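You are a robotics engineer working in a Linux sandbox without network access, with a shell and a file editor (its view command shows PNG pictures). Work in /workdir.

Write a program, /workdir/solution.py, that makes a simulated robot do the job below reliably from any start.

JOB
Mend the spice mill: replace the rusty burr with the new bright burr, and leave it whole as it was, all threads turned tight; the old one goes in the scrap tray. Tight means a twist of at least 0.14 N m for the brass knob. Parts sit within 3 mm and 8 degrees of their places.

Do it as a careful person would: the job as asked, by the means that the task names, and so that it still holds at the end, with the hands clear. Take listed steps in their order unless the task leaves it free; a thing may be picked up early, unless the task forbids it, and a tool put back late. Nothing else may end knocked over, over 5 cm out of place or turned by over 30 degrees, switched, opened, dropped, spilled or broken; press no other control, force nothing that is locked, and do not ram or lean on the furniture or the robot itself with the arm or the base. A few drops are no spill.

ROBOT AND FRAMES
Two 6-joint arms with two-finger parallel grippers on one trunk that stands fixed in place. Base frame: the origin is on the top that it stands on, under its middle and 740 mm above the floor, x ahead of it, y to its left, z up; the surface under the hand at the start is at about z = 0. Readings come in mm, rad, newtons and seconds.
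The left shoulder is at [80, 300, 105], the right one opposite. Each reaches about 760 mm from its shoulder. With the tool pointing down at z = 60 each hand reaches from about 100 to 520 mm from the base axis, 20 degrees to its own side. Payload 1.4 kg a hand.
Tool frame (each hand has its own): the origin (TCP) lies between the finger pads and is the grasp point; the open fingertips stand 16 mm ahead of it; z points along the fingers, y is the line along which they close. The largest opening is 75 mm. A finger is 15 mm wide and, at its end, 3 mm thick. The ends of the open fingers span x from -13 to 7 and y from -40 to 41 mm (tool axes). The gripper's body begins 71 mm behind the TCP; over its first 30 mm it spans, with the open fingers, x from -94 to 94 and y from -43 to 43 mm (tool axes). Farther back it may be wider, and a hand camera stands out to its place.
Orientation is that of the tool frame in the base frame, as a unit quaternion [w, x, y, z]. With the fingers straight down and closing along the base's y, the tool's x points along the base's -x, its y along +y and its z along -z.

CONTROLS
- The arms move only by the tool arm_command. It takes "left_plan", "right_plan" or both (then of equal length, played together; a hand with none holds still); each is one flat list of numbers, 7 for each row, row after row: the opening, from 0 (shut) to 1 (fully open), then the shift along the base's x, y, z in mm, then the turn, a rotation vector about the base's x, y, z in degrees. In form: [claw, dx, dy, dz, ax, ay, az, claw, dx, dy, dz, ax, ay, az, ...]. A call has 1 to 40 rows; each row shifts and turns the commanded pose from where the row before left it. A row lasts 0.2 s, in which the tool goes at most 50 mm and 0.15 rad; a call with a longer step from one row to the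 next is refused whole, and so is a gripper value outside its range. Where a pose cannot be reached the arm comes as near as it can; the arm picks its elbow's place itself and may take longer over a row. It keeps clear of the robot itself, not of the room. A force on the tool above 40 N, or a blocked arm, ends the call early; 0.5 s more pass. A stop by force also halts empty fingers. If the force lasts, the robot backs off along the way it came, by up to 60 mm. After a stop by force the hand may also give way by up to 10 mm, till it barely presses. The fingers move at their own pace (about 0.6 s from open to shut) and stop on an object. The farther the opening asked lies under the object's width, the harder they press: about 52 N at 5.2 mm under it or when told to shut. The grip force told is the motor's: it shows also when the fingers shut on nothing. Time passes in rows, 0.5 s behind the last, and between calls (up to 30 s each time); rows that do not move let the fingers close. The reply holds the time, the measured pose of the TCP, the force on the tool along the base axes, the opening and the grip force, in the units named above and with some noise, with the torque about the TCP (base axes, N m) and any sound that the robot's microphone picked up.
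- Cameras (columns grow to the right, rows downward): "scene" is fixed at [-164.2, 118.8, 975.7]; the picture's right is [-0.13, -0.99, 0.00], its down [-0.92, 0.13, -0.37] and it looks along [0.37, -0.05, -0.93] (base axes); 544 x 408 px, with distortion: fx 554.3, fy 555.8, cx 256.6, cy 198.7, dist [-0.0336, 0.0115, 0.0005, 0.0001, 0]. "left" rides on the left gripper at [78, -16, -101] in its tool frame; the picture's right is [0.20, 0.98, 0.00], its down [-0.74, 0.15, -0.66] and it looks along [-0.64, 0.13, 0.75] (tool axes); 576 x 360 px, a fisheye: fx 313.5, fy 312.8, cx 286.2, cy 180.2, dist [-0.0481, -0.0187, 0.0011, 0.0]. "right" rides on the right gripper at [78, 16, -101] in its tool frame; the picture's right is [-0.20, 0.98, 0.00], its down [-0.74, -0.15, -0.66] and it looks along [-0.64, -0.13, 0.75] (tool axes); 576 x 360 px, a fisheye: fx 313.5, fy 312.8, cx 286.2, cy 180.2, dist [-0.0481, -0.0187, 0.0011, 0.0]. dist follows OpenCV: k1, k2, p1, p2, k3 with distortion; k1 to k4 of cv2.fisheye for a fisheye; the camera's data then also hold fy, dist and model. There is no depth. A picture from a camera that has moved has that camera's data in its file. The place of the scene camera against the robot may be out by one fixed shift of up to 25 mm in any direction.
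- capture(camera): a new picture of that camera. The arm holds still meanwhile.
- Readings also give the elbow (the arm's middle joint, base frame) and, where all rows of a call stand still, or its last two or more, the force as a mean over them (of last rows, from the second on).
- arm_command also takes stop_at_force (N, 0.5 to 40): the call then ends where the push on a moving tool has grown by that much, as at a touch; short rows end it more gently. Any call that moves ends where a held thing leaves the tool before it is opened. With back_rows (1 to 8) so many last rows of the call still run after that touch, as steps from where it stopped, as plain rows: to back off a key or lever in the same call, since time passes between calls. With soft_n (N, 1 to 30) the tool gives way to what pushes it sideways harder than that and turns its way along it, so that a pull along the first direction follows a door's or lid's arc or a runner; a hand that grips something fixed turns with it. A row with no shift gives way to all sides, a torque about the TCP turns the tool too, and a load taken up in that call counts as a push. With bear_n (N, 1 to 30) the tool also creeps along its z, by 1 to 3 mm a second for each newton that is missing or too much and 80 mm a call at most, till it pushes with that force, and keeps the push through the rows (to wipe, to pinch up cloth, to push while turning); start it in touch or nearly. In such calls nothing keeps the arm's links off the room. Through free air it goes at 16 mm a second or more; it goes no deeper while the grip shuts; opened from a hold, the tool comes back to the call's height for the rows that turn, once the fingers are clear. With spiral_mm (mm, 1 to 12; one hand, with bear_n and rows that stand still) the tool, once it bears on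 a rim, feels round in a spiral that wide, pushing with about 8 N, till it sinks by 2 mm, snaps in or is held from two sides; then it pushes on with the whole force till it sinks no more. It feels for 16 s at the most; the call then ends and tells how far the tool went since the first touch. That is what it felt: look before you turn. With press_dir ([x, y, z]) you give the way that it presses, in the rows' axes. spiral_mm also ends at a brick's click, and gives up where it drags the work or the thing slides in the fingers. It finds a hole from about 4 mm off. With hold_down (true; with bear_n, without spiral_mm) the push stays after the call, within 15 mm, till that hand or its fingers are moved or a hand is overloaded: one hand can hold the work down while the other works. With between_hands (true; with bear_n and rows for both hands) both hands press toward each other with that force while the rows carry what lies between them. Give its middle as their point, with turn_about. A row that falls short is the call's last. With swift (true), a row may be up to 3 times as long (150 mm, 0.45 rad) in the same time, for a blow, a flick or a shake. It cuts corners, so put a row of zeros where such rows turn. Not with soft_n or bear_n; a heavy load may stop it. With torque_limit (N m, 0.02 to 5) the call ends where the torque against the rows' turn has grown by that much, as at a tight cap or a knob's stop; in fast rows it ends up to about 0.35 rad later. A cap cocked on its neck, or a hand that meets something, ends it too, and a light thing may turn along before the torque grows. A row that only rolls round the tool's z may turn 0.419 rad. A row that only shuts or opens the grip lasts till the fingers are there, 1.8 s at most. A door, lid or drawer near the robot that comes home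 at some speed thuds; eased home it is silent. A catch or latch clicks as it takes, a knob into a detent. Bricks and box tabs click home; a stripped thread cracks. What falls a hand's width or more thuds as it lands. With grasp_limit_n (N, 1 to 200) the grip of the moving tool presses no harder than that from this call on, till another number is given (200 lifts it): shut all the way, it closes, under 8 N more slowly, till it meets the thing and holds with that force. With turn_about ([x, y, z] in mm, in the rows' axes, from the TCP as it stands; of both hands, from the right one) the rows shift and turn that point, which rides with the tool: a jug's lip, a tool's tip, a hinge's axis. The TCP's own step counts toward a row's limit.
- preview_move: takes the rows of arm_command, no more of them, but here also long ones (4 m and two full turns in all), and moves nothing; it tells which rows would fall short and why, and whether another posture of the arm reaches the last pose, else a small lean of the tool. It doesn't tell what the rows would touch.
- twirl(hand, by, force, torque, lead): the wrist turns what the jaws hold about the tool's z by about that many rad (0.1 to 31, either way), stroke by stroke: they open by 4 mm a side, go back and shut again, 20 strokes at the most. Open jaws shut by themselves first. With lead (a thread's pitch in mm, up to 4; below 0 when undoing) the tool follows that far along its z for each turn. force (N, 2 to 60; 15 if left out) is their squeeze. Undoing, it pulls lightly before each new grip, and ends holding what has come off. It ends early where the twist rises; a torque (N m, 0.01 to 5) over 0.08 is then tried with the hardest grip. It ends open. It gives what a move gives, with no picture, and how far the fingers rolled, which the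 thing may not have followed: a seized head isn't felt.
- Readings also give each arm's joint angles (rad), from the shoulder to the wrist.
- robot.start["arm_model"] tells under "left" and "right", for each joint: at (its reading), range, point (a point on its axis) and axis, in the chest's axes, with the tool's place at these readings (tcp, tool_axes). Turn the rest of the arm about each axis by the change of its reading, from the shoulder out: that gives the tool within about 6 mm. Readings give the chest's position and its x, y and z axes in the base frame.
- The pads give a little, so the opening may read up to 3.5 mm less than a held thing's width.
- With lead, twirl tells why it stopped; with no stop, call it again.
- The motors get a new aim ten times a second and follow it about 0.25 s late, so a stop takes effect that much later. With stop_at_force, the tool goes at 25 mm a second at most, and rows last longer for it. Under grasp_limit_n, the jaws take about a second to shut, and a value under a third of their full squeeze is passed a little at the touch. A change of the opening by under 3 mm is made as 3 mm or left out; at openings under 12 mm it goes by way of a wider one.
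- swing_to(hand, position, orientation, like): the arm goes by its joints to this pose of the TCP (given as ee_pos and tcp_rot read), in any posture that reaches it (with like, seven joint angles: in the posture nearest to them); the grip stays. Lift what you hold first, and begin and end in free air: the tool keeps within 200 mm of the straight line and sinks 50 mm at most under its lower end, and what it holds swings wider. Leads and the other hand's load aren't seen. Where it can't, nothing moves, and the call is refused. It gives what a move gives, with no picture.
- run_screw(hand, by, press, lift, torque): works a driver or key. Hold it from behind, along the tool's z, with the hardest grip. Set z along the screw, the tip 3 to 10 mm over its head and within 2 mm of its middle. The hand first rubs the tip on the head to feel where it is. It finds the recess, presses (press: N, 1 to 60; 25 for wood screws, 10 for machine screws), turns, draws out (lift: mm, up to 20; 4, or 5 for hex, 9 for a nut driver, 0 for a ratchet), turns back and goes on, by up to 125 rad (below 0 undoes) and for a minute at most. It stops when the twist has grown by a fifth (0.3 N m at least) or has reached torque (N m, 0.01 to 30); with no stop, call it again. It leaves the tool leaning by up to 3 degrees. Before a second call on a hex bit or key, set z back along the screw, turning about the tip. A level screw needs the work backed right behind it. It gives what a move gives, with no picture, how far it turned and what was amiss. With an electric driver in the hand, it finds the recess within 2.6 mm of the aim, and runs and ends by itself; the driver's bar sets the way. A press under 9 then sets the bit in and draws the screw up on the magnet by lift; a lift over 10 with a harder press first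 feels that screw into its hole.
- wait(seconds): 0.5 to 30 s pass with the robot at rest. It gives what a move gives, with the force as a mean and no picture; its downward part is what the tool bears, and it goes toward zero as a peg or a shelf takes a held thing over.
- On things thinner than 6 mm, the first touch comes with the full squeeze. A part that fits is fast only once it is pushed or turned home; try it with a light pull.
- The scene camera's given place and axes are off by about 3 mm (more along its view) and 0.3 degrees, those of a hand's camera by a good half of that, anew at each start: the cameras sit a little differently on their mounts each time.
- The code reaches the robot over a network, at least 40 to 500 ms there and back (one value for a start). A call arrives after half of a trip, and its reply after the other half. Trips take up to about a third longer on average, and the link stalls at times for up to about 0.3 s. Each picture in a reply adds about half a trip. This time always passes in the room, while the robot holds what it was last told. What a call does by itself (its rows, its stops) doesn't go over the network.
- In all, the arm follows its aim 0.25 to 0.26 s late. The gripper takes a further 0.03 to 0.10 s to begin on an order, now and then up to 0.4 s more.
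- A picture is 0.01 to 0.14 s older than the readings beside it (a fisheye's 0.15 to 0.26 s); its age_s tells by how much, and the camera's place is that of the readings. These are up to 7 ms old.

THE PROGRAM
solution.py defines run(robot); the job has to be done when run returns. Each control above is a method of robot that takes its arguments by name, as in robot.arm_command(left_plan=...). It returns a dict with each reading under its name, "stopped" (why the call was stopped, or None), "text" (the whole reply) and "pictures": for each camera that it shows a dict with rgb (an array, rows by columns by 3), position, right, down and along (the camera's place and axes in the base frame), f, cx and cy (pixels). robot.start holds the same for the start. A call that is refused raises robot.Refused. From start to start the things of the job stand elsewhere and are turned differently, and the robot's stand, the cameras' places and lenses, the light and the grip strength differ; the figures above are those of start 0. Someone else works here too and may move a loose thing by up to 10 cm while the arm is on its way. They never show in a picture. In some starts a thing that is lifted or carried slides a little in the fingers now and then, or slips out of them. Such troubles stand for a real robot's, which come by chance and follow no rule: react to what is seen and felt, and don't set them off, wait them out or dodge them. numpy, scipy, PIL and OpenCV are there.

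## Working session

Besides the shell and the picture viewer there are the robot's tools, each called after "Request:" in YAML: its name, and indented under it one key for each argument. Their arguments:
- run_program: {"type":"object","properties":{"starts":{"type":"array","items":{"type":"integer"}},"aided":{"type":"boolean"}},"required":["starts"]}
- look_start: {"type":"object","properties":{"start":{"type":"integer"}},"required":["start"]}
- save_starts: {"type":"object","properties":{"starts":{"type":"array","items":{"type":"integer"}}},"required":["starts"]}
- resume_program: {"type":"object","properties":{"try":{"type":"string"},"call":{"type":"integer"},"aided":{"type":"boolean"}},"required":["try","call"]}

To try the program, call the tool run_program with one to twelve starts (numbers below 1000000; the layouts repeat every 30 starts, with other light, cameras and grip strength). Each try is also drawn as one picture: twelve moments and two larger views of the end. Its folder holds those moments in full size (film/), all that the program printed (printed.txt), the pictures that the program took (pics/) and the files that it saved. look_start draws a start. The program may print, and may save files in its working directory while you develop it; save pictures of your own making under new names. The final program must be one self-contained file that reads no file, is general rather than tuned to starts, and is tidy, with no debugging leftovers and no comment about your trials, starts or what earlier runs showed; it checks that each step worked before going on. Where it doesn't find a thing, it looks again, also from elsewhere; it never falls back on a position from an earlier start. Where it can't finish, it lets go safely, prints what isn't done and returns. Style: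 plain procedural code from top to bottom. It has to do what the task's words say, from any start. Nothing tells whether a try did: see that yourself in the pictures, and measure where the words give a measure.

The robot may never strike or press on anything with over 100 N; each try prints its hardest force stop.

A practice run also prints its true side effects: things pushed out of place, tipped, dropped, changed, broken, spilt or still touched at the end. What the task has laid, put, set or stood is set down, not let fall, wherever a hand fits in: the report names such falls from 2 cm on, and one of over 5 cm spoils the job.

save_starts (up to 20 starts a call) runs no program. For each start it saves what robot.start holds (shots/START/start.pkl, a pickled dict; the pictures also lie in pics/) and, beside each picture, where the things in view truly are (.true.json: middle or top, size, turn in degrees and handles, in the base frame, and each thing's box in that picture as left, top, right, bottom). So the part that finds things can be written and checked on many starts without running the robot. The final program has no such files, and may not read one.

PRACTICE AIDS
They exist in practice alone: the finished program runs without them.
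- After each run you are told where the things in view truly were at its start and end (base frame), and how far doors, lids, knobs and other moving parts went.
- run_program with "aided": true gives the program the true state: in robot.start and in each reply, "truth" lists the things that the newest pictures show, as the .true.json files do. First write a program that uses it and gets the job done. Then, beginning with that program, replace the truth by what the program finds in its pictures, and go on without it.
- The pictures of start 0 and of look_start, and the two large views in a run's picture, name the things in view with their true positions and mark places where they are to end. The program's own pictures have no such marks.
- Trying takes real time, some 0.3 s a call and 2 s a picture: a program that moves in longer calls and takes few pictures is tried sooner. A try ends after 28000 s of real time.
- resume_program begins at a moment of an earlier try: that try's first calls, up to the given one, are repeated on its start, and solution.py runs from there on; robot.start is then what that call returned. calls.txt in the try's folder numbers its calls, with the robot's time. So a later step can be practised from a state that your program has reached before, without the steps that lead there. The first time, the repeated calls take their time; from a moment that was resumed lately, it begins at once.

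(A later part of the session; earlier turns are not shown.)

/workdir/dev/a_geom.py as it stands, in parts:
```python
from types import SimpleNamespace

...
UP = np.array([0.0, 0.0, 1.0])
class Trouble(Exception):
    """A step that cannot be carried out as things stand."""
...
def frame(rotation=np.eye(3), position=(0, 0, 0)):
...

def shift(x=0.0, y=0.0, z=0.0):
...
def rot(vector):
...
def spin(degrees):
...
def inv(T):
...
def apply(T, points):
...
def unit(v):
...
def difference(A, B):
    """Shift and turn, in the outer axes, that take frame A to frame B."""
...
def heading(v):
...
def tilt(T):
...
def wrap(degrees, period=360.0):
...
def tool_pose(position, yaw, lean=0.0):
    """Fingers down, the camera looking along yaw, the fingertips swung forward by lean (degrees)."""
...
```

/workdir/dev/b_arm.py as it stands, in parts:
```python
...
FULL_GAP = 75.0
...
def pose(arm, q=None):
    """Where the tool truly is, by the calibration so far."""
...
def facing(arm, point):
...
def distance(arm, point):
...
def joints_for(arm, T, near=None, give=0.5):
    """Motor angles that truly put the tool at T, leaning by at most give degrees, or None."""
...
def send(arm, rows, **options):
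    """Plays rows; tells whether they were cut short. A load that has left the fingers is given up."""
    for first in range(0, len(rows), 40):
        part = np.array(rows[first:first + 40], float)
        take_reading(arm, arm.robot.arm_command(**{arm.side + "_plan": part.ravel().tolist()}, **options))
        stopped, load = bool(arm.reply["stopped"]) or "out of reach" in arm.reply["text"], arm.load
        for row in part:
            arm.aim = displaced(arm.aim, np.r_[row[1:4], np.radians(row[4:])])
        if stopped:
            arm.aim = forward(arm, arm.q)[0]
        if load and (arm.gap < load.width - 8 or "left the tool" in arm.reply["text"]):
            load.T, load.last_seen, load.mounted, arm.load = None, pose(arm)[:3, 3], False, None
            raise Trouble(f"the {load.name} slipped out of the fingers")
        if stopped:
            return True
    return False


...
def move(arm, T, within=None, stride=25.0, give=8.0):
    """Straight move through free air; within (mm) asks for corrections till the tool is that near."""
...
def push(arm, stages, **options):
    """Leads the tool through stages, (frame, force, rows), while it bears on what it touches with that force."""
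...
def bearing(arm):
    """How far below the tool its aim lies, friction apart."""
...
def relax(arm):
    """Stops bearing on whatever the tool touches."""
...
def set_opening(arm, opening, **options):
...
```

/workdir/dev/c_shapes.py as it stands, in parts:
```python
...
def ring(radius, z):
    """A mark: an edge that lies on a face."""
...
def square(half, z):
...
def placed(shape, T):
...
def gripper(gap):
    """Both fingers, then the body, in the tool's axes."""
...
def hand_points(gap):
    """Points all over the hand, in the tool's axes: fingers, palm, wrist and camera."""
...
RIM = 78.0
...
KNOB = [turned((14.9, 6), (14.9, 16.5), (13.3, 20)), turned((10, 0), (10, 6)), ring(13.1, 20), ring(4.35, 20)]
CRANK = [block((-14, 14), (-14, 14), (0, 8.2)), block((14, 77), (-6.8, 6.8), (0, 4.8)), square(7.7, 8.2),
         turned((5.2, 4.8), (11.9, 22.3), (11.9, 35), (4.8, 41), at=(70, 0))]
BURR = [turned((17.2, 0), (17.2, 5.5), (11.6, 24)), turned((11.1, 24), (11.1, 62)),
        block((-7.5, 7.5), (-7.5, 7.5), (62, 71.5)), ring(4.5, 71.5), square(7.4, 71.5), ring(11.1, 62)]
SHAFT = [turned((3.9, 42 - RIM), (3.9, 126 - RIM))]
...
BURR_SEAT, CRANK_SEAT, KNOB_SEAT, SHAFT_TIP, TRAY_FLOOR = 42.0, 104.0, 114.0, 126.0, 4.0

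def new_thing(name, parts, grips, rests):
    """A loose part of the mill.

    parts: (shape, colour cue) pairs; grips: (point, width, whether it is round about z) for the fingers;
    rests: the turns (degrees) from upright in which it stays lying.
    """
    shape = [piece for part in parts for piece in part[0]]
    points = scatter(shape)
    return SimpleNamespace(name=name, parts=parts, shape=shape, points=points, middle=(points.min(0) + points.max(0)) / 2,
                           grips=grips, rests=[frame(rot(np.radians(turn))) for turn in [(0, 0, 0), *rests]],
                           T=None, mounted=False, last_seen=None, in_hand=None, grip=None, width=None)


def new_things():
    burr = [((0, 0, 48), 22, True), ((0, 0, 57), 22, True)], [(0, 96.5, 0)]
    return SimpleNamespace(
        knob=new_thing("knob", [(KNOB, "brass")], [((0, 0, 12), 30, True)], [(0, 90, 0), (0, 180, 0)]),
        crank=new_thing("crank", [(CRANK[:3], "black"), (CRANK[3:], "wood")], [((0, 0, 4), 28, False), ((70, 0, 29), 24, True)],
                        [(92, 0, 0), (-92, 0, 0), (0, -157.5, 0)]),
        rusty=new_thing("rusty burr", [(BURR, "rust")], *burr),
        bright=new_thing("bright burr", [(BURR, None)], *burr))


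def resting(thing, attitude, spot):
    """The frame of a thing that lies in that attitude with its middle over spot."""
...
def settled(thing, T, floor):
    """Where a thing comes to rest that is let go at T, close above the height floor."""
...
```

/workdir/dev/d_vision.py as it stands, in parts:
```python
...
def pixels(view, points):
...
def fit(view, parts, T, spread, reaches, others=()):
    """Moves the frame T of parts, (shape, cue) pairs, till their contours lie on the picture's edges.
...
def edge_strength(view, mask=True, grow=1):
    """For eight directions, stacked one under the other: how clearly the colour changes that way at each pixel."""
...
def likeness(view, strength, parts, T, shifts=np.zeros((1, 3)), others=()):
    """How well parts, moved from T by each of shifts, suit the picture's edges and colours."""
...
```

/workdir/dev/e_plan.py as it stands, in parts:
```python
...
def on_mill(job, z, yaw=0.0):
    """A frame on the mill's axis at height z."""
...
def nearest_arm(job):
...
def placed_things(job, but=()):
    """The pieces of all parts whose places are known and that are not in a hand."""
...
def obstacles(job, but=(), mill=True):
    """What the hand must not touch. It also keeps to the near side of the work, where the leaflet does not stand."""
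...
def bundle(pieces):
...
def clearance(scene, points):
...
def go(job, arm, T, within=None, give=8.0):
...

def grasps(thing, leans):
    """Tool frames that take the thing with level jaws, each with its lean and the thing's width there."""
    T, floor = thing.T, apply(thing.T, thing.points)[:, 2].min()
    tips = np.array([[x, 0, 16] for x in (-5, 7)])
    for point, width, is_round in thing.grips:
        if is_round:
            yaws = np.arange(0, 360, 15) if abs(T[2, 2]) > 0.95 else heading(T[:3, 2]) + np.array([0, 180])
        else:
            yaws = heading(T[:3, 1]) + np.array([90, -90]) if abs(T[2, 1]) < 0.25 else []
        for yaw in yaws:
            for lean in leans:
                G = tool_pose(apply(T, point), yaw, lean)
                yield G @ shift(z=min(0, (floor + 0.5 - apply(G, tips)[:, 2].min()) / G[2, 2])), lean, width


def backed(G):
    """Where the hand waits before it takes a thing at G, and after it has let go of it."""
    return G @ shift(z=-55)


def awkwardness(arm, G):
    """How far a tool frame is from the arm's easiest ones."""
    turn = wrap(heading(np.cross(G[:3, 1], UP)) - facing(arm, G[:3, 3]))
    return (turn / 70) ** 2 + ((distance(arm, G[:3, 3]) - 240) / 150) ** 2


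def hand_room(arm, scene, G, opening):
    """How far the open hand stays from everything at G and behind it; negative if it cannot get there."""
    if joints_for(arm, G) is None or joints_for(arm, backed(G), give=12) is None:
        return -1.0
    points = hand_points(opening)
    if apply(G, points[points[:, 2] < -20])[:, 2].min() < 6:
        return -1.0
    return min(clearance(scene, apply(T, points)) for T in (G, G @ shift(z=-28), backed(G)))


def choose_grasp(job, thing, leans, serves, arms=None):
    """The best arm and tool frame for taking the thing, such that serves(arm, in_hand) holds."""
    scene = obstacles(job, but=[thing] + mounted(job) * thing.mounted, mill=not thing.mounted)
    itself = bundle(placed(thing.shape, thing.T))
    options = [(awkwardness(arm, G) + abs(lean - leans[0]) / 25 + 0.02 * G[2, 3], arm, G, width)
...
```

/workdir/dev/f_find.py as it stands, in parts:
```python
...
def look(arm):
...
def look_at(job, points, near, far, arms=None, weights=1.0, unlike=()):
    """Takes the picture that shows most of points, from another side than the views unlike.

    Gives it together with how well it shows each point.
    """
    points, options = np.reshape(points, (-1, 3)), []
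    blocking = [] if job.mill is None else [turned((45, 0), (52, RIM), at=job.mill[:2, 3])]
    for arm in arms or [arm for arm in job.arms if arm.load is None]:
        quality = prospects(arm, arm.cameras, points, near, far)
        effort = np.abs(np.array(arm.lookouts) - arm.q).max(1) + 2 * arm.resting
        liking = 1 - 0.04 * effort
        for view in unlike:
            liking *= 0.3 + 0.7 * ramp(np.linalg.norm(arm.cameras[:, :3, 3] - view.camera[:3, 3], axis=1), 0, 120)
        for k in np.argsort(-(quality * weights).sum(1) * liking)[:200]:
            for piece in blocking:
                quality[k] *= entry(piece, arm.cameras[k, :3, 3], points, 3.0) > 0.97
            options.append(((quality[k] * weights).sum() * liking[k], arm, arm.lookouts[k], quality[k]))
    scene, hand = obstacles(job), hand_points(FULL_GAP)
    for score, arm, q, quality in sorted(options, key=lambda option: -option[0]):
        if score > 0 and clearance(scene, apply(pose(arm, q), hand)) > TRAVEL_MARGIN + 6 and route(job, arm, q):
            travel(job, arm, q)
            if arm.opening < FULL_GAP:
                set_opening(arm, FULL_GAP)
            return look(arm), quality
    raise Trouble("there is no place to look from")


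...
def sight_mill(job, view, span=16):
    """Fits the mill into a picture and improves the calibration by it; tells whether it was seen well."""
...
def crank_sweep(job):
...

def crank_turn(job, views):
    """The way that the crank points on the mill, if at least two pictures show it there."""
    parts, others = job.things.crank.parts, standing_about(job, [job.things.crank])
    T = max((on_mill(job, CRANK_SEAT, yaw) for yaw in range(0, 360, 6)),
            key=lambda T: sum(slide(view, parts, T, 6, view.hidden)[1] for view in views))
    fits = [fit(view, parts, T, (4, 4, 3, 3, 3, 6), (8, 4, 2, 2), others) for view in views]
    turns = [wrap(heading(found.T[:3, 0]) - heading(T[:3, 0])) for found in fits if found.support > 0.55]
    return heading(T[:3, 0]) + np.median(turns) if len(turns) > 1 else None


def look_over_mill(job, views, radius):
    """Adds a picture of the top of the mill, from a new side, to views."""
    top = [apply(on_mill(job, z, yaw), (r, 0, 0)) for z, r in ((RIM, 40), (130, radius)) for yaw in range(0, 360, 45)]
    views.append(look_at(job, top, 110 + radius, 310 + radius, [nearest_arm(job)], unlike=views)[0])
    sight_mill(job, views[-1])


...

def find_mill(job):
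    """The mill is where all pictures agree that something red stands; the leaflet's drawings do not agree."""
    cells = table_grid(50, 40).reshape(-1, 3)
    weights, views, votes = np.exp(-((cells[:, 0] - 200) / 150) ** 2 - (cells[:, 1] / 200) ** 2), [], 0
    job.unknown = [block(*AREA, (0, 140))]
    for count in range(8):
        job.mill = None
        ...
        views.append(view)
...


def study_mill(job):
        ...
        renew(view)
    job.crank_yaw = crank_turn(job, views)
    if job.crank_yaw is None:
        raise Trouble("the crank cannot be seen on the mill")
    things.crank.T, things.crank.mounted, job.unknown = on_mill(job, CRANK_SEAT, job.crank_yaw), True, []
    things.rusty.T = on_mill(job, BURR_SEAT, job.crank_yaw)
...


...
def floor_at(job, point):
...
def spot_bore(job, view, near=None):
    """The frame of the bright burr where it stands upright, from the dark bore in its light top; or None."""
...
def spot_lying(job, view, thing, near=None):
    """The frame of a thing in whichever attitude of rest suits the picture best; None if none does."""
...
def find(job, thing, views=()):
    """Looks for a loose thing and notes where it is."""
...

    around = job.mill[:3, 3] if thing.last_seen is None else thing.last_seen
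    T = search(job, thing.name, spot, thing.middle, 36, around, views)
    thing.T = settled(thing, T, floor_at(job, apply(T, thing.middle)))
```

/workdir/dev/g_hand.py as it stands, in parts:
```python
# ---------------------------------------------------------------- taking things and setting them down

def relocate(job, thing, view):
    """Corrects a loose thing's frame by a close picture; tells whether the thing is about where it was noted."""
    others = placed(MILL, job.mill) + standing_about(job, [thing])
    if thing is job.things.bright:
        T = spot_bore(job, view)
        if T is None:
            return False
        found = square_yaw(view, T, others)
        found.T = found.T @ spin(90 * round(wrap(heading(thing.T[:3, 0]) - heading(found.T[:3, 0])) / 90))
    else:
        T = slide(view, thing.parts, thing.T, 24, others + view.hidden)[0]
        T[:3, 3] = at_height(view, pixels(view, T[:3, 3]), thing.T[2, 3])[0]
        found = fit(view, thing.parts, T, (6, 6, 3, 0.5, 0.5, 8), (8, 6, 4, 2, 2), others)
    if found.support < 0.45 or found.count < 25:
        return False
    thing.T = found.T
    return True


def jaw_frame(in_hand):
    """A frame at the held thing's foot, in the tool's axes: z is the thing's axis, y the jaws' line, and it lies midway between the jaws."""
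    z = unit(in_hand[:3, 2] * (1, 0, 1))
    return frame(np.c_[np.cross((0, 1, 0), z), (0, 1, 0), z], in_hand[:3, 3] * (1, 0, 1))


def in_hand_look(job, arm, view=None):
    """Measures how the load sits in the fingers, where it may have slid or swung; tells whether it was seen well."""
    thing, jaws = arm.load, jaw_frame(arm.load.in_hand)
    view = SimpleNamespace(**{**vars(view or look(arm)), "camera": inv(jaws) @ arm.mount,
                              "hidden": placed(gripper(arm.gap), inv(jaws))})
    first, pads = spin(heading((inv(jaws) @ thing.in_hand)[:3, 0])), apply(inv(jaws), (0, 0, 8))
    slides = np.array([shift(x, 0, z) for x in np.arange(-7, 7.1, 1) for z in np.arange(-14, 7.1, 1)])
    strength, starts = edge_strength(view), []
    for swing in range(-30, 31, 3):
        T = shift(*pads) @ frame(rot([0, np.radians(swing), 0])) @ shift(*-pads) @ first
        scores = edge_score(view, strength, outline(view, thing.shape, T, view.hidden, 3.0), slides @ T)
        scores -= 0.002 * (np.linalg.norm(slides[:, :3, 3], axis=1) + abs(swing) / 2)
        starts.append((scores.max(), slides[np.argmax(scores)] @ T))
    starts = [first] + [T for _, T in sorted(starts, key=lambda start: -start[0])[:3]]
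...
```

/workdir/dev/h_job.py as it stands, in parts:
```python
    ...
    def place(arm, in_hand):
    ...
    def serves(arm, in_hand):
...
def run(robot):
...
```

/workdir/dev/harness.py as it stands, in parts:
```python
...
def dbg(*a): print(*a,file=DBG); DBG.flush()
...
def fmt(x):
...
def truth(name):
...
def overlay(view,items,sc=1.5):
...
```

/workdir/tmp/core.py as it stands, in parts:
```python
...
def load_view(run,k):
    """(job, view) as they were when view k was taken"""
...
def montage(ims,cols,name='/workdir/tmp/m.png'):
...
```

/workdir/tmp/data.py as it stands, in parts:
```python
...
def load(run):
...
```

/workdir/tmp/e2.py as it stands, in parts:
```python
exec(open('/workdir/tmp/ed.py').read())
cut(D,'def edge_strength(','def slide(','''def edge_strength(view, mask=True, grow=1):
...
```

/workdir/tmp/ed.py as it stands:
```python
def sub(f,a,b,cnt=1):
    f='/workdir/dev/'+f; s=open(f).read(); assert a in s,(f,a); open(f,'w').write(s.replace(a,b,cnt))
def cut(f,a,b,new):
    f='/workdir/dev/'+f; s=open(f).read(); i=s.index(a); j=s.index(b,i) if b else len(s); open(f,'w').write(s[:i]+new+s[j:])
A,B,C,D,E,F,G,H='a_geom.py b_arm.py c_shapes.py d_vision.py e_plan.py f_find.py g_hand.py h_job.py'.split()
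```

```bash
cd /workdir && cat > tmp/e3.py <<'E'
exec(open('/workdir/tmp/ed.py').read())
cut(E,'def grasps(',None,'''def grasps(thing, leans):
    """Ways to take the thing with level jaws: the tool's frame G, its lean, the point gripped and the width there."""
    T, floor = thing.T, apply(thing.T, thing.points)[:, 2].min()
    tips = np.array([[x, 0, 16] for x in (-5, 7)])
    for point, width, is_round in thing.grips:
        if is_round:
            yaws = np.arange(0, 360, 15) if abs(T[2, 2]) > 0.9 else heading(T[:3, 2]) + np.array([0, 180])
        else:
            yaws = heading(T[:3, 1]) + np.array([90, -90]) if abs(T[2, 1]) < 0.25 else []
        for yaw in yaws:
            for lean in leans:
                G = tool_pose(apply(T, point), yaw, lean)
                G = G @ shift(z=min(0, (floor + 0.5 - apply(G, tips)[:, 2].min()) / G[2, 2]))
                yield SimpleNamespace(G=G, lean=lean, point=point, width=width)


def jaw_frame(in_hand, point):
    """A frame, in the tool's axes, midway between the jaws at the point gripped: z is the thing's axis, y the jaws' line."""
    z = unit(in_hand[:3, 2] * (1, 0, 1))
    return frame(np.c_[np.cross((0, 1, 0), z), (0, 1, 0), z], apply(in_hand, point) * (1, 0, 1))


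def gripped(in_hand, point):
    """A thing's frame in the hand once the jaws have squared it and drawn it to their middle."""
    jaws = jaw_frame(in_hand, point)
    return jaws @ spin(heading((inv(jaws) @ in_hand)[:3, 0])) @ inv(shift(*point))


def backed(G):
    """Where the hand waits before it takes a thing at G, and after it has let go of it."""
    return G @ shift(z=-55)


def awkwardness(arm, G):
    """How far a tool frame is from the arm's easiest ones."""
    turn = wrap(heading(np.cross(G[:3, 1], UP)) - facing(arm, G[:3, 3]))
    return (turn / 70) ** 2 + ((distance(arm, G[:3, 3]) - 240) / 150) ** 2


def whim(job):
    """A cost by chance, so that what has just failed is tried in another way."""
    return job.failures * job.random.random()


@lru_cache
def open_hand(opening):
    return hand_points(opening)


def above_table(G):
    points = open_hand(50)
    return apply(G, points[points[:, 2] < -20])[:, 2].min() > 6


def hand_room(arm, scene, G, opening):
    """How far the open hand stays from everything at G and behind it; negative if it cannot get there."""
    if not above_table(G) or joints_for(arm, G) is None or joints_for(arm, backed(G), give=12) is None:
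        return -1.0
    return min(clearance(scene, apply(T, open_hand(opening))) for T in (G, G @ shift(z=-28), backed(G)))


def choose_grasp(job, thing, leans, serves, arms=None):
    """The best of the thing's grasps, with its arm, such that serves(arm, in_hand) holds; or None."""
    scene = obstacles(job, but=[thing] + mounted(job) * thing.mounted, mill=not thing.mounted)
    itself, best = bundle(placed(thing.shape, thing.T)), None
    options = [(awkwardness(arm, grasp.G) + abs(grasp.lean - leans[0]) / 25 + 0.02 * grasp.G[2, 3] + whim(job), arm, grasp)
               for arm in arms or job.arms for grasp in grasps(thing, leans)]
    for cost, arm, grasp in sorted(options, key=lambda option: option[0]):
        if best and cost > best.cost:
            break
        room = hand_room(arm, scene, grasp.G, grasp.width + 20)
        cost += max(0, 22 - room) / 4
        if room > 2 and (best is None or cost < best.cost) and clearance(itself, apply(grasp.G, open_hand(grasp.width + 20))) > 1 \\
                and serves(arm, gripped(inv(grasp.G) @ thing.T, grasp.point)):
            best = SimpleNamespace(**vars(grasp), cost=cost, arm=arm)
    return best


def mounted(job):
    return [thing for thing in vars(job.things).values() if thing.mounted]


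def can_lift(job, arm, in_hand, yaw, low, high):
    """Whether the arm can move a thing, held like this, along the mill's axis."""
    return all(joints_for(arm, on_mill(job, z, yaw) @ inv(in_hand)) is not None for z in (high, low))


def choose_place(job, arm, thing, in_hand, spots, attitude):
    """The best frame for setting a held thing down in that attitude on one of spots, (cost, point) pairs; or None."""
    if not above_table(resting(thing, attitude, spots[0][1]) @ inv(in_hand)):
        return None
    scene, options, best = obstacles(job, but=[thing]), [], (np.inf, None)
    yaw = heading(np.cross((attitude @ inv(in_hand))[:3, 1], UP))
    for cost, spot in spots:
        for turn in range(-90, 91, 30):
            T = resting(thing, spin(facing(arm, spot) + turn - yaw) @ attitude, spot)
            options.append((cost + awkwardness(arm, T @ inv(in_hand)) + whim(job), T, spot))
    for cost, T, spot in sorted(options, key=lambda option: option[0]):
        if cost > best[0]:
            break
        room = hand_room(arm, scene, T @ inv(in_hand), 50)
        if spot[2] == 0:
            room = min(room, clearance(scene, apply(T, thing.points)) - 20)
        cost += max(0, 25 - room) / 4
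        if room > 4 and cost < best[0]:
            best = (cost, T)
    return best[1]


def free_spots(job, arm, thing):
    """Places on the table where a thing is out of the way, each with its cost, cheapest near the mill."""
    scene, worker = obstacles(job, but=[thing]), nearest_arm(job)
    loose = [other.T[:2, 3] for other in vars(job.things).values() if other is not thing and not other.mounted]
    spots = []
    for x in range(100, 340, 25):
        for y in range(-400, 401, 25):
            spot = np.array([x, y, 0.0])
            if 150 < distance(arm, spot) < 380 and clearance(scene, spot + [[0, 0, 10], [0, 0, 70]]) > 60:
                crowding = sum(max(0, 140 - np.linalg.norm(spot[:2] - other)) for other in loose)
                remoteness = np.linalg.norm(spot[:2] - job.mill[:2, 3]) / 2 + max(0, distance(worker, spot) - 360)
                spots.append(((crowding + remoteness) / 30, spot))
    if not spots:
        raise Trouble(f"there is no free place for the {thing.name}")
    return sorted(spots, key=lambda spot: spot[0])[:40]


''')
sub(A,'from types import','from functools import lru_cache\nfrom types import')
sub(F,'scene, hand = obstacles(job), hand_points(FULL_GAP)','scene, hand = obstacles(job), open_hand(FULL_GAP)')
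sub(F,'liking = 1 - 0.04 * effort','liking = 1 - 0.04 * effort - 0.3 * min(job.failures, 1) * job.random.random(len(effort))')
open('/workdir/dev/'+G,'w').write('''# ---------------------------------------------------------------- taking things and setting them down

def lose(thing):
    thing.T, thing.last_seen, thing.mounted = None, apply(thing.T, thing.middle), False


def upright(thing):
    return tilt(thing.T) < 15


def relocate(job, thing, view):
    """Corrects a loose thing's frame by a close picture; tells whether the thing is about where it was noted."""
    near = apply(thing.T, thing.middle)
    T = spot_bore(job, view, near) if thing is job.things.bright and upright(thing) else spot_lying(job, view, thing, near)
    if T is None:
        lose(thing)
    else:
        thing.T = settled(thing, T, apply(T, thing.points)[:, 2].min())
    return T is not None


def in_hand_look(arm, view):
    """Measures how the load sits in the fingers, where it may have slid or swung; tells whether it was seen well."""
    thing = arm.load
    jaws = jaw_frame(thing.in_hand, thing.grip)
    view = SimpleNamespace(**{**vars(view), "camera": inv(jaws) @ arm.mount, "hidden": placed(gripper(arm.gap), inv(jaws))})
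    first, pads = inv(jaws) @ gripped(thing.in_hand, thing.grip), apply(inv(jaws), (0, 0, 8))
    slides = np.array([(x, 0, z) for x in np.arange(-7, 7.1, 1) for z in np.arange(-14, 7.1, 1)])
    strength, starts = edge_strength(view), []
    for swing in range(-30, 31, 3):
        T = shift(*pads) @ frame(rot([0, np.radians(swing), 0])) @ shift(*-pads) @ first
        scores = likeness(view, strength, [(thing.shape, None)], T, slides, view.hidden)
        scores -= 0.002 * (np.linalg.norm(slides, axis=1) + abs(swing) / 2)
        starts.append((scores.max(), shift(*slides[np.argmax(scores)]) @ T))
    starts = [first] + [T for _, T in sorted(starts, key=lambda start: -start[0])[:3]]
    found = max((fit(view, thing.parts, T, (3, 0.4, 3, 0.5, 4, 8), (2, 2, 2, 2)) for T in starts), key=lambda one: one.support)
    if found.support > 0.5:
        thing.in_hand = jaws @ found.T
    return found


def foot(arm):
    """The frame of the thing in the hand."""
    return pose(arm) @ arm.load.in_hand


def holder(job, thing):
    return next((arm for arm in job.arms if arm.load is thing), None)


def close_on(arm, thing, width, force=200):
    set_opening(arm, 0, grasp_limit_n=force)
    if abs(arm.gap - width) > 6:
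        set_opening(arm, width + 20)
        lose(thing)
        raise Trouble(f"the fingers did not close on the {thing.name}")


def take_hold(arm, thing, point):
    thing.in_hand, thing.grip, thing.width, arm.load = gripped(inv(pose(arm)) @ thing.T, point), point, arm.gap, thing


def take(job, thing, planned):
    """Goes to a thing, looks at it once more and grips it; tells whether it still lay as noted."""
    def change(grasp):
        return np.linalg.norm(difference(planned.G, grasp.G) * (1, 1, 1, 50, 50, 50))

    arm, noted = planned.arm, tilt(thing.T)
    set_opening(arm, planned.width + 20)
    go(job, arm, backed(planned.G), give=13)
    view = look(arm)
    if thing.mounted:
        sight_mill(job, view)
    elif not relocate(job, thing, view) or abs(tilt(thing.T) - noted) > 20:
        return False
    grasp = min((grasp for grasp in grasps(thing, [planned.lean]) if grasp.point == planned.point), key=change, default=None)
    if grasp is None or change(grasp) > 15:
        return False
    move(arm, grasp.G @ shift(z=-24), within=1.2)
    push(arm, [(grasp.G, 0 * UP, 6)])
    relax(arm)
    close_on(arm, thing, grasp.width)
    take_hold(arm, thing, grasp.point)
    return True


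def lift(arm, rise):
    """Draws the load straight up."""
    start = pose(arm)
    for pull in (0.5, 4, 8):
        push(arm, [(shift(z=rise) @ start, pull * UP, int(rise / 7) + 2)])
        if pose(arm)[2, 3] > start[2, 3] + rise - 7:
            arm.load.mounted = False
            return
    raise Trouble(f"the {arm.load.name} does not come up")


def lower(arm, T):
    """Lowers the load to T, or a little farther, till it rests; gives its height above T."""
    for depth in (1, 6, 11):
        goal = shift(z=-depth) @ T @ inv(arm.load.in_hand)
        push(arm, [(goal, 0 * UP, int(max(pose(arm)[2, 3] - goal[2, 3], 0) / 6) + 3), (goal, -3 * UP, 2)])
        if bearing(arm) > 2.5:
            break
    relax(arm)
    return foot(arm)[2, 3] - T[2, 3]


def let_go(arm):
    thing = arm.load
    thing.T, arm.load = foot(arm), None
    set_opening(arm, thing.width + 20)
    move(arm, backed(pose(arm)), stride=12, give=30)


def set_down(job, arm, T):
    """Puts the load down at T and looks whether it has stayed there."""
    thing, planned = arm.load, T @ inv(arm.load.in_hand)
    go(job, arm, shift(z=28) @ planned, give=12)
    in_hand_look(arm, look(arm))
    if not above_table(T @ inv(thing.in_hand)):
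        T = resting(thing, planned @ thing.in_hand, np.r_[apply(T, thing.middle)[:2], floor_at(job, T[:3, 3])])
    move(arm, shift(z=14) @ T @ inv(thing.in_hand), within=2, give=15)
    if lower(arm, T) > 10:
        lift(arm, 30)
        raise Trouble(f"something is in the way of the {thing.name}")
    let_go(arm)
    thing.T = settled(thing, thing.T, floor_at(job, apply(T, thing.middle)))
    relocate(job, thing, look(arm))


def place_for(job, arm, thing, in_hand, spots, wanted):
    """A frame on one of spots in which level jaws can put the thing down with about the wanted tilt; or None."""
    attitudes = [frame((tool_pose((0, 0, 0), 0, lean) @ in_hand)[:3, :3]) for lean in range(-56, 61, 2)]
    attitudes = [T for T in attitudes if abs(tilt(T) - wanted) < 17 and abs(apply(T, thing.middle * (1, 1, 0))[2]) < 15]
    for attitude in sorted(attitudes, key=lambda T: abs(tilt(T) - wanted))[::3]:
        T = choose_place(job, arm, thing, in_hand, spots, attitude)
        if T is not None:
            return T
    return None


def park(job, arm):
    """Puts the load down on the table: upright, or else as near to upright as it will rest."""
    thing = arm.load
    for rest in thing.rests:
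        T = place_for(job, arm, thing, thing.in_hand, free_spots(job, arm, thing), tilt(rest))
        if T is not None:
            return set_down(job, arm, T)
    raise Trouble(f"there is no free place for the {thing.name}")


def rearrange(job, thing):
    """Turns a fallen thing a quarter turn toward upright; where no hand can do that, moves it to a better place."""
    def rights(arm, in_hand):
        return place_for(job, arm, thing, in_hand, free_spots(job, arm, thing), 90 * (tilt(thing.T) > 130)) is not None

    grasp = None if upright(thing) else choose_grasp(job, thing, (44, 38, 32, -34, -28), rights)
    grasp = grasp or choose_grasp(job, thing, (0, 15, -15, 30, -30, 44), lambda *_: True)
    if grasp is None:
        raise Trouble(f"no hand can take the {thing.name} where it lies")
    if take(job, thing, grasp):
        lift(grasp.arm, 25)
        park(job, grasp.arm)


def fetch(job, thing, leans, serves, arms=None, lying=False):
    """Takes a thing such that serves(arm, in_hand) holds, after righting it unless it may be lying; gives the arm."""
    for _ in range(12):
        if thing.T is None:
            find(job, thing)
        grasp = choose_grasp(job, thing, leans, serves, arms) if lying or upright(thing) else None
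        if grasp is None:
            rearrange(job, thing)
        elif take(job, thing, grasp):
            return grasp.arm
    raise Trouble(f"the {thing.name} cannot be taken up")


''')
sub(B,'load.T, load.last_seen, load.mounted, arm.load = None, pose(arm)[:3, 3], False, None','load.T, load.last_seen, load.mounted, arm.load = None, pose(arm)[:3, 3], False, None')
E
python3 tmp/e3.py
```

```text
(no output)
```

```bash
cd /workdir && cat > tmp/e4.py <<'E'
exec(open('/workdir/tmp/ed.py').read())
sub(C,'def new_thing(name, parts, grips, rests):','def new_thing(name, parts, seat, grips, rests):')
sub(C,'''    parts: (shape, colour cue) pairs; grips''','''    parts: (shape, colour cue) pairs; seat: its height on the mill; grips''')
sub(C,'''    parts: (shape, colour cue) pairs; seat: its height on the mill; grips: (point, width, whether it is round about z) for the fingers;
    rests''','''    parts: (shape, colour cue) pairs; seat: the height of its foot in the mill;
    grips: (point, width, whether it is round about z) for the fingers;
    rests''')
sub(C,'grips=grips, rests','seat=seat, grips=grips, rests')
sub(C,'burr = [((0, 0, 48)','burr = BURR_SEAT, [((0, 0, 48)')
sub(C,'[(KNOB, "brass")], [(','[(KNOB, "brass")], KNOB_SEAT, [(')
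sub(C,'''(CRANK[3:], "wood")], [((0, 0, 4), 28, False), ((70, 0, 29), 24, True)],
                        [(92''','''(CRANK[3:], "wood")], CRANK_SEAT,
                        [((0, 0, 4), 28, False), ((70, 0, 29), 24, True)], [(92''')
sub(G,'''    for rest in thing.rests:
        T = place_for(job, arm, thing, thing.in_hand, free_spots(job, arm, thing), tilt(rest))''','''    for attitude in [*thing.rests, foot(arm)]:
        T = place_for(job, arm, thing, thing.in_hand, free_spots(job, arm, thing), tilt(attitude))''')
sub(F,'''def look_over_mill(''','''def spot_on_shaft(job, thing, views):
    """The frame on the mill's axis in which a thing suits the views best, and how well."""
    others = placed_things(job, [thing]) + placed(SHAFT, job.mill)
    strengths, rises, best = [edge_strength(view, grow=2) for view in views], np.arange(-3, 14)[:, None] * UP, (0, None)
    for yaw in range(0, 360 if thing is job.things.crank else 90, 3):
        T = on_mill(job, thing.seat, yaw)
        scores = np.mean([likeness(view, strength, thing.parts, T, rises, others + view.hidden)
                          for view, strength in zip(views, strengths)], axis=0)
        best = max(best, (scores.max(), shift(*rises[np.argmax(scores)]) @ T), key=lambda one: one[0])
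    return best


def look_over_mill(''')
E
python3 tmp/e4.py
cat >> tmp/core.py <<'E'
def fresh(run,k):
    job,view=load_view(run,k); job.failures=0; job.random=np.random.default_rng(0); return job,view
def views_of(run): return pickle.load(open(f'/workdir/runs/{run}/views.pkl','rb'))
def true_of(view,name):
    t=[x for n,x in view.truth.items() if name.split()[0] in n]; return t[0] if t else None
E
cat > tmp/b3.py <<'E'
exec(open('/workdir/tmp/core.py').read())
import re
from multiprocessing import Pool
def one(run):
    txt=open(f'/workdir/runs/{run}/dbg.txt').read(); out=[]
    sets=[[int(x) for x in re.findall(r'view(\d+)',m)] for m in re.findall(r'crank_turn\(\((.*?)\)\)',txt)][1:]
    sq=[int(x) for x in re.findall(r'square_yaw\(view(\d+) <[^>]* 42.0 ',txt)]
    sets=[s for s in sets if len(s)==2][:3]+([sq[:2]] if sq else [])
    for ks in sets:
        vs=[]
        for k in ks:
            job,v=fresh(run,k); sight_mill(job,v); v.camera=inv(job.mill)@v.camera; v.hidden=placed(v.hidden,inv(job.mill)); vs.append(v)
        for v in vs: v.camera=job.mill@v.camera; v.hidden=placed(v.hidden,job.mill)
        s=f'{run[4:]} {ks} '
        for key,th in vars(job.things).items():
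            t=true_of(vs[-1],th.name); on=np.hypot(*(np.array(t['centre'][:2])-job.mill[:2,3]))<45 if t else None
            t0=time.time(); sc,T=spot_on_shaft(job,th,vs)
            s+=f"| {key} {sc:.2f} z{T[2,3]:.0f} y{heading(T[:3,0]):.0f}"+(f" ON z{t['centre'][2]:.0f} y{t['yaw']:.0f} " if on else ' ')
        out.append(s)
    return '\n'.join(out)
print('\n'.join(Pool(2).map(one,sys.argv[1:])))
E
time python3 tmp/b3.py 026_start0 026_start1 026_start10 026_start13 026_start25 026_start7
```

```text
multiprocessing.pool.RemoteTraceback: 
"""
Traceback (most recent call last):
  File "/workdir/tmp/b3.py", line 18, in one
    s+=f"| {key} {sc:.2f} z{T[2,3]:.0f} y{heading(T[:3,0]):.0f}"+(f" ON z{t['centre'][2]:.0f} y{t['yaw']:.0f} " if on else ' ')
                            ~^^^^^
TypeError: 'NoneType' object is not subscriptable
"""

The above exception was the direct cause of the following exception:

Traceback (most recent call last):
  File "/workdir/tmp/b3.py", line 21, in <module>
    print('\n'.join(Pool(2).map(one,sys.argv[1:])))
                    ~~~~~~~~~~~^^^^^^^^^^^^^^^^^^
TypeError: 'NoneType' object is not subscriptable

real	0m13.227s
user	0m22.749s
sys	0m0.617s
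```

```bash
cd /workdir && sed -i 's/np.arange(-3, 14)\[:, None\] \* UP, (0, None)/np.arange(-3, 14)[:, None] * UP, (-1, None)/' dev/f_find.py && sed -i "s/            t0=time.time(); sc,T=spot_on_shaft(job,th,vs)/            keep=(job.things.rusty.T,job.things.bright.T)\n            if 'burr' in th.name: job.things.rusty.T=job.things.bright.T=None\n            sc,T=spot_on_shaft(job,th,vs); job.things.rusty.T,job.things.bright.T=keep/" tmp/b3.py && time python3 tmp/b3.py 026_start0 026_start1 026_start10 026_start13 026_start25 026_start7
```

```text
start0 [18, 19] | knob 0.29 z111 y6 | crank 0.77 z104 y-90 ON z123 y-90 | rusty 0.48 z42 y84 ON z78 y-90 | bright 0.77 z42 y84 
start0 [70, 71] | knob 0.86 z115 y15 ON z124 y-57 | crank 0.71 z104 y-90 ON z123 y-91 | rusty 0.40 z44 y27 | bright 0.67 z44 y27 ON z78 y-1 
start0 [37, 38] | knob 0.20 z111 y6 | crank 0.21 z116 y-72 | rusty 0.51 z43 y81 | bright 0.86 z43 y81 ON z78 y-8 
start1 [18, 19] | knob 0.31 z111 y12 | crank 0.75 z104 y-93 ON z123 y-93 | rusty 0.54 z41 y84 ON z78 y-93 | bright 0.80 z42 y84 
start1 [41, 42] | knob 0.87 z115 y12 ON z124 y-53 | crank 0.73 z104 y-90 ON z123 y-90 | rusty 0.44 z42 y9 | bright 0.73 z42 y9 ON z78 y0 
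start1 [32, 33] | knob 0.25 z112 y18 | crank 0.20 z117 y114 | rusty 0.53 z43 y3 | bright 0.88 z43 y3 ON z78 y3 
start10 [26, 27] | knob 0.28 z111 y0 | crank 0.78 z104 y-93 ON z123 y-90 | rusty 0.51 z42 y0 ON z78 y-90 | bright 0.77 z42 y0 
start10 [46, 47] | knob 0.24 z114 y3 | crank 0.23 z101 y123 | rusty 0.53 z53 y0 | bright 0.89 z52 y0 ON z88 y-93 
start13 [18, 19] | knob 0.32 z111 y9 | crank 0.78 z105 y-93 ON z123 y-90 | rusty 0.48 z41 y84 ON z78 y-90 | bright 0.75 z44 y0 
start13 [45, 46] | knob 0.83 z115 y18 ON z124 y-74 | crank 0.71 z104 y-90 ON z123 y-89 | rusty 0.41 z41 y15 | bright 0.68 z41 y15 ON z78 y91 
start13 [34, 35] | knob 0.26 z113 y24 | crank 0.22 z116 y99 | rusty 0.50 z42 y9 | bright 0.84 z42 y12 ON z78 y100 
start25 [18, 19] | knob 0.33 z111 y3 | crank 0.79 z104 y-93 ON z123 y-90 | rusty 0.50 z40 y84 ON z78 y-90 | bright 0.75 z41 y84 
start25 [35, 36] | knob 0.22 z125 y12 | crank 0.24 z112 y102 | rusty 0.53 z42 y66 | bright 0.88 z42 y66 ON z78 y-107 
start7 [21, 22] | knob 0.79 z118 y0 ON z130 y45 | crank 0.55 z105 y-93 ON z123 y-90 | rusty 0.39 z39 y78 ON z78 y-90 | bright 0.60 z41 y84 
real	0m16.307s
user	0m30.862s
sys	0m0.512s
```

```bash
cd /workdir && cat > tmp/e5.py <<'E'
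exec(open('/workdir/tmp/ed.py').read())
cut(F,'def crank_turn(','def find_mill(','''def spot_on_shaft(job, thing, views):
    """The frame of a thing that sits on the mill's shaft, in its seat or a little higher; None if views do not show it there."""
    others, parts = placed_things(job, [thing]) + placed(SHAFT, job.mill), [(thing.shape, None)]
    strengths, rises, best = [edge_strength(view, grow=2) for view in views], np.arange(-3, 14)[:, None] * UP, (0, None)
    for yaw in range(0, 360 if thing is job.things.crank else 90, 4):
        T = on_mill(job, thing.seat, yaw)
        scores = np.mean([likeness(view, strength, parts, T, rises, others + view.hidden)
                          for view, strength in zip(views, strengths)], axis=0)
        best = max(best, (scores.max(), shift(*rises[np.argmax(scores)]) @ T), key=lambda one: one[0])
    score, T = best
    job.score = score
    if score < 0.55:
        return None
    fits = [fit(view, parts, T, (2, 2, 2, 3, 3, 5), (2, 2, 2), others) for view in views]
    return T @ spin(np.median([heading((inv(T) @ found.T)[:3, 0]) for found in fits]))


def look_over_mill(job, views, radius):
    """Adds a picture of the top of the mill, from a new side, to views."""
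    top = [apply(on_mill(job, z, yaw), (r, 0, 0)) for z, r in ((RIM, 40), (130, radius)) for yaw in range(0, 360, 45)]
    views.append(look_at(job, top, 110 + radius, 310 + radius, [nearest_arm(job)], unlike=views)[0])
    sight_mill(job, views[-1])


def find_on_shaft(job, thing):
    """Looks from several sides whether a thing sits on the shaft, and notes how; gives the pictures."""
    views, is_crank = [], thing is job.things.crank
    job.unknown = [crank_sweep(job)] * (is_crank or job.things.crank.mounted)
    thing.T, thing.mounted, thing.last_seen = None, False, job.mill[:3, 3]
    while thing.T is None and len(views) < 4:
        look_over_mill(job, views, 80 if is_crank else 25)
        if len(views) > 1:
            thing.T = spot_on_shaft(job, thing, views[-2:])
    thing.mounted, job.unknown = thing.T is not None, []
    return views


def seated(thing):
    return thing.mounted and thing.T[2, 3] < thing.seat + 3.5


''')
sub(F,'''    job.crank_yaw = crank_turn(job, views)
    if job.crank_yaw is None:
        raise Trouble("the crank cannot be seen on the mill")
''','''    T = spot_on_shaft(job, things.crank, views)
    if T is None:
        raise Trouble("the crank cannot be seen on the mill")
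    job.crank_yaw = heading(T[:3, 0])
''')
sub(F,'''    around = job.mill[:3, 3] if thing.last_seen is None else thing.last_seen
    T = search''','''    if thing.last_seen is not None and np.linalg.norm(thing.last_seen[:2] - job.mill[:2, 3]) < 75:
        around = thing.last_seen
        views = find_on_shaft(job, thing)
        if thing.mounted:
            return
        thing.last_seen = around
    around = job.mill[:3, 3] if thing.last_seen is None else thing.last_seen
    T = search''')
E
python3 tmp/e5.py
python3 - <<'E'
s=open('/workdir/tmp/b3.py').read()
s=s.replace("sc,T=spot_on_shaft(job,th,vs);","T=spot_on_shaft(job,th,vs); sc=job.score;").replace('''s+=f"| {key} {sc:.2f} z{T[2,3]:.0f} y{heading(T[:3,0]):.0f}"+(f" ON z{t['centre'][2]:.0f} y{t['yaw']:.0f} " if on else ' ')''','''s+=f"| {key} {sc:.2f}"+(f" z{T[2,3]:.0f} dy{wrap(heading(T[:3,0])-t['yaw'],360 if key=='crank' else 90):.1f}" if T is not None and on else '')+(f" ON " if on else ' ')''').replace("[1:]\n    sq","\n    sq").replace("sets=[s for s in sets if len(s)==2][:3]","sets=[list(range(6,12))]+[s for s in sets if len(s)==2][:3]")
open('/workdir/tmp/b3.py','w').write(s)
E
time python3 tmp/b3.py 026_start0 026_start1 026_start10 026_start13 026_start25 026_start7
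```

```text
start0 [6, 7, 8, 9, 10, 11] | knob 0.85 z114 dy11.8 ON | crank 0.78 z103 dy2.5 ON | rusty 0.57 z45 dy8.1 ON | bright 0.57 
start0 [18, 19] | knob 0.49 | crank 0.80 z103 dy1.4 ON | rusty 0.77 z42 dy-0.2 ON | bright 0.77 
start0 [70, 71] | knob 0.85 z115 dy-28.4 ON | crank 0.81 z103 dy1.8 ON | rusty 0.67 | bright 0.67 z44 dy4.9 ON 
start0 [37, 38] | knob 0.34 | crank 0.36 | rusty 0.85 | bright 0.85 z43 dy0.1 ON 
start1 [6, 7, 8, 9, 10, 11] | knob 0.84 z114 dy-41.7 ON | crank 0.76 z104 dy-0.4 ON | rusty 0.60 z44 dy8.0 ON | bright 0.60 
start1 [18, 19] | knob 0.51 | crank 0.80 z103 dy0.4 ON | rusty 0.80 z42 dy0.9 ON | bright 0.80 
start1 [41, 42] | knob 0.89 z115 dy-24.8 ON | crank 0.78 z103 dy0.4 ON | rusty 0.73 | bright 0.73 z42 dy7.9 ON 
start1 [32, 33] | knob 0.42 | crank 0.33 | rusty 0.88 | bright 0.88 z43 dy-0.4 ON 
start10 [6, 7, 8, 9, 10, 11] | knob 0.85 z114 dy15.8 ON | crank 0.72 z104 dy-0.3 ON | rusty 0.62 z39 dy31.7 ON | bright 0.62 
start10 [26, 27] | knob 0.46 | crank 0.81 z103 dy-1.5 ON | rusty 0.77 z42 dy-1.1 ON | bright 0.77 
start10 [46, 47] | knob 0.40 | crank 0.38 | rusty 0.89 | bright 0.89 z52 dy-0.8 ON 
start13 [6, 7, 8, 9, 10, 11] | knob 0.84 z115 dy7.6 ON | crank 0.71 z104 dy0.7 ON | rusty 0.59 z42 dy-41.9 ON | bright 0.59 
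start13 [18, 19] | knob 0.54 | crank 0.84 z104 dy0.2 ON | rusty 0.75 z44 dy0.3 ON | bright 0.75 
start13 [45, 46] | knob 0.84 z115 dy-9.1 ON | crank 0.79 z102 dy0.0 ON | rusty 0.67 | bright 0.67 z43 dy2.5 ON 
start13 [34, 35] | knob 0.43 | crank 0.36 | rusty 0.84 | bright 0.84 z44 dy1.1 ON 
start25 [6, 7, 8, 9, 10, 11] | knob 0.87 z115 dy11.7 ON | crank 0.74 z104 dy-0.4 ON | rusty 0.52 ON | bright 0.52 
start25 [18, 19] | knob 0.55 | crank 0.83 z103 dy-0.8 ON | rusty 0.75 z41 dy-5.9 ON | bright 0.75 
start25 [35, 36] | knob 0.37 | crank 0.42 | rusty 0.88 | bright 0.88 z41 dy-7.0 ON 
start7 [6, 7, 8, 9, 10, 11] | knob 0.83 z115 dy8.1 ON | crank 0.78 z104 dy-0.6 ON | rusty 0.59 z47 dy16.1 ON | bright 0.59 
start7 [21, 22] | knob 0.81 z120 dy44.9 ON | crank 0.66 z104 dy-0.5 ON | rusty 0.60 z41 dy-6.1 ON | bright 0.60 
real	0m28.455s
user	0m54.635s
sys	0m1.205s
```

```bash
cd /workdir && grep -n "square_yaw\|seen_on_mill" runs/026_start25/dbg.txt | tail -4 | cut -c1-170; cat > tmp/b4.py <<'E'
exec(open('/workdir/tmp/core.py').read())
ims=[]
for k in (35,36):
    job,v=fresh('026_start25',k); sight_mill(job,v)
    for yaw in (66,73):
        T=on_mill(job,42,yaw); f=fit(v,[(BURR,None)],T,(2,2,2,3,3,5),(2,2,2),placed(SHAFT,job.mill)); print(k,yaw,fmt(f),true_of(v,'bright')['yaw'])
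        im=overlay(v,[(BURR,T)],6); c=(pixels(v,apply(T,(0,0,50)))*6).astype(int); ims.append(im[max(c[1]-250,0):,max(c[0]-200,0):][:500,:400])
montage(ims,4)
E
python3 tmp/b4.py
```

```text
65:   #189 square_yaw(view28 <164.0 93.0 0.0 y0.0 t0.0> (   )) = fit<162.6 92.8 0.2 y22.1 t0.2> s0.78 n209 
81:  #244 square_yaw(view35 <237.2 79.6 42.0 y0.0 t0.0> ( )) = fit<237.0 79.9 41.9 y70.1 t0.5> s0.61 n215 
82:  #246 square_yaw(view36 <236.5 79.8 42.0 y0.0 t0.0> ( )) = fit<236.5 79.9 40.8 y69.6 t0.6> s0.77 n201 
83: #246 seen_on_mill(bright burr) = <236.5 79.8 41.3 y-110.1 t0.0> TRUE [235.0, 80.0, 78.0] y-107.0 t0
35 66 fit<236.2 79.7 42.5 y68.4 t1.1> s0.63 n199 -107.0
35 73 fit<236.3 79.6 42.3 y70.4 t1.0> s0.59 n199 -107.0
36 66 fit<236.3 79.8 41.9 y68.1 t0.7> s0.79 n193 -107.0
36 73 fit<236.3 79.7 41.9 y69.9 t0.7> s0.78 n201 -107.0
```

View /workdir/tmp/m.png

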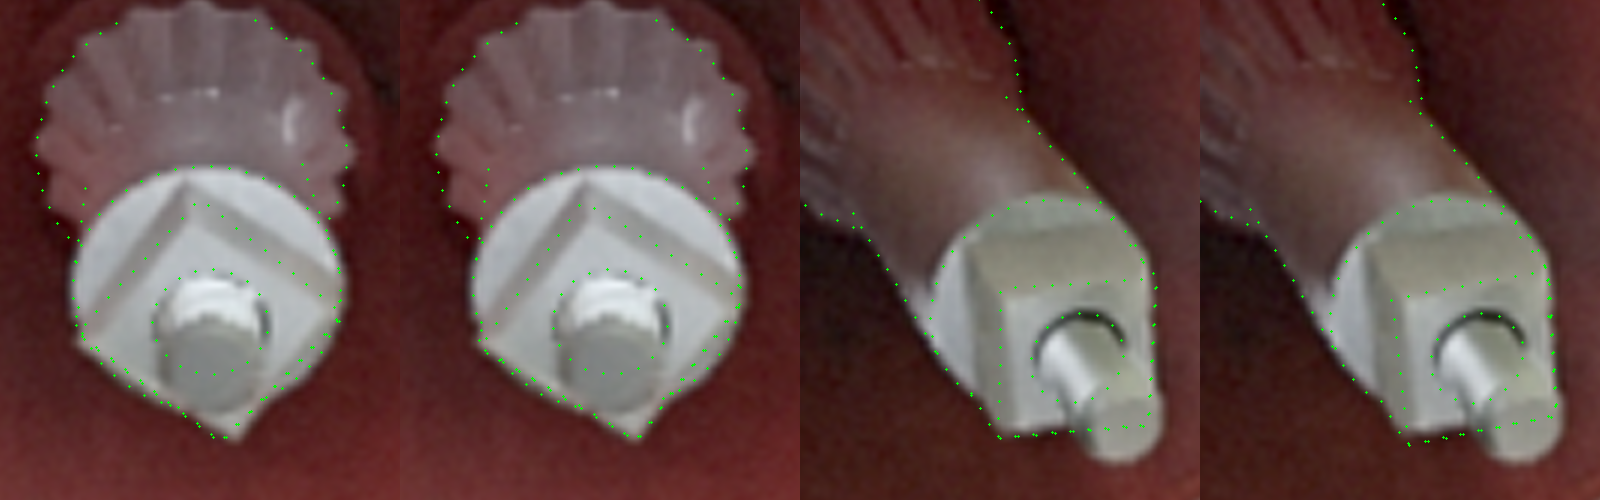

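```bash
cd /workdir && cat > tmp/e6.py <<'E'
exec(open('/workdir/tmp/ed.py').read())
sub(C,"square(7.4, 71.5), ring(11.1, 62)]","square(7.4, 71.5), ring(11.1, 62), square(7.6, 62)]")
sub(F,"others, parts = placed_things(job, [thing]) + placed(SHAFT, job.mill), [(thing.shape, None)]","others = placed_things(job, [thing]) + placed(SHAFT, job.mill)\n    parts = [(BURR, None)] if thing.seat == BURR_SEAT else thing.parts")
sub(F,"(2, 2, 2, 3, 3, 5), (2, 2, 2), others) for view in views]","(2, 2, 2, 3, 3, 15), (2, 2, 2, 2), others) for view in views]")
E
python3 tmp/e6.py; python3 tmp/b3.py 026_start0 026_start1 026_start10 026_start13 026_start25 026_start7 | sed 's/ dy[-0-9.]* ON | crank/ | crank/; s/| bright.*//'
```

```text
start0 [6, 7, 8, 9, 10, 11] | knob 0.82 z114 | crank 0.68 z102 dy2.6 ON | rusty 0.57 z45 dy-1.2 ON 
start0 [18, 19] | knob 0.29 | crank 0.73 z102 dy1.3 ON | rusty 0.77 z42 dy-4.5 ON 
start0 [70, 71] | knob 0.85 z115 | crank 0.72 z103 dy1.8 ON | rusty 0.67 
start0 [37, 38] | knob 0.20 | crank 0.21 | rusty 0.85 
start1 [6, 7, 8, 9, 10, 11] | knob 0.80 z114 | crank 0.68 z105 dy-0.4 ON | rusty 0.60 z44 dy8.6 ON 
start1 [18, 19] | knob 0.31 | crank 0.73 z103 dy0.3 ON | rusty 0.80 z42 dy-0.8 ON 
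start1 [41, 42] | knob 0.87 z115 | crank 0.70 z103 dy0.4 ON | rusty 0.73 
start1 [32, 33] | knob 0.25 | crank 0.19 | rusty 0.86 
start10 [6, 7, 8, 9, 10, 11] | knob 0.76 z113 | crank 0.60 z104 dy-0.4 ON | rusty 0.62 z39 dy-40.6 ON 
start10 [26, 27] | knob 0.28 | crank 0.76 z103 dy-1.5 ON | rusty 0.77 z42 dy1.3 ON 
start10 [46, 47] | knob 0.24 | crank 0.23 | rusty 0.89 
start13 [6, 7, 8, 9, 10, 11] | knob 0.73 z115 | crank 0.61 z103 dy0.8 ON | rusty 0.59 z43 dy-22.9 ON 
start13 [18, 19] | knob 0.32 | crank 0.78 z104 dy0.2 ON | rusty 0.75 z44 dy1.0 ON 
start13 [45, 46] | knob 0.83 z115 | crank 0.70 z102 dy-0.0 ON | rusty 0.67 
start13 [34, 35] | knob 0.26 | crank 0.21 | rusty 0.83 
start25 [6, 7, 8, 9, 10, 11] | knob 0.79 z115 | crank 0.66 z104 dy-0.4 ON | rusty 0.53 ON 
start25 [18, 19] | knob 0.33 | crank 0.80 z103 dy-0.8 ON | rusty 0.75 z41 dy-3.7 ON 
start25 [35, 36] | knob 0.22 | crank 0.25 | rusty 0.88 
start7 [6, 7, 8, 9, 10, 11] | knob 0.77 z115 | crank 0.65 z103 dy-0.6 ON | rusty 0.59 z47 dy-34.1 ON 
start7 [21, 22] | knob 0.79 z118 | crank 0.55 z104 dy-0.5 ON | rusty 0.60 z41 dy-5.7 ON 
```

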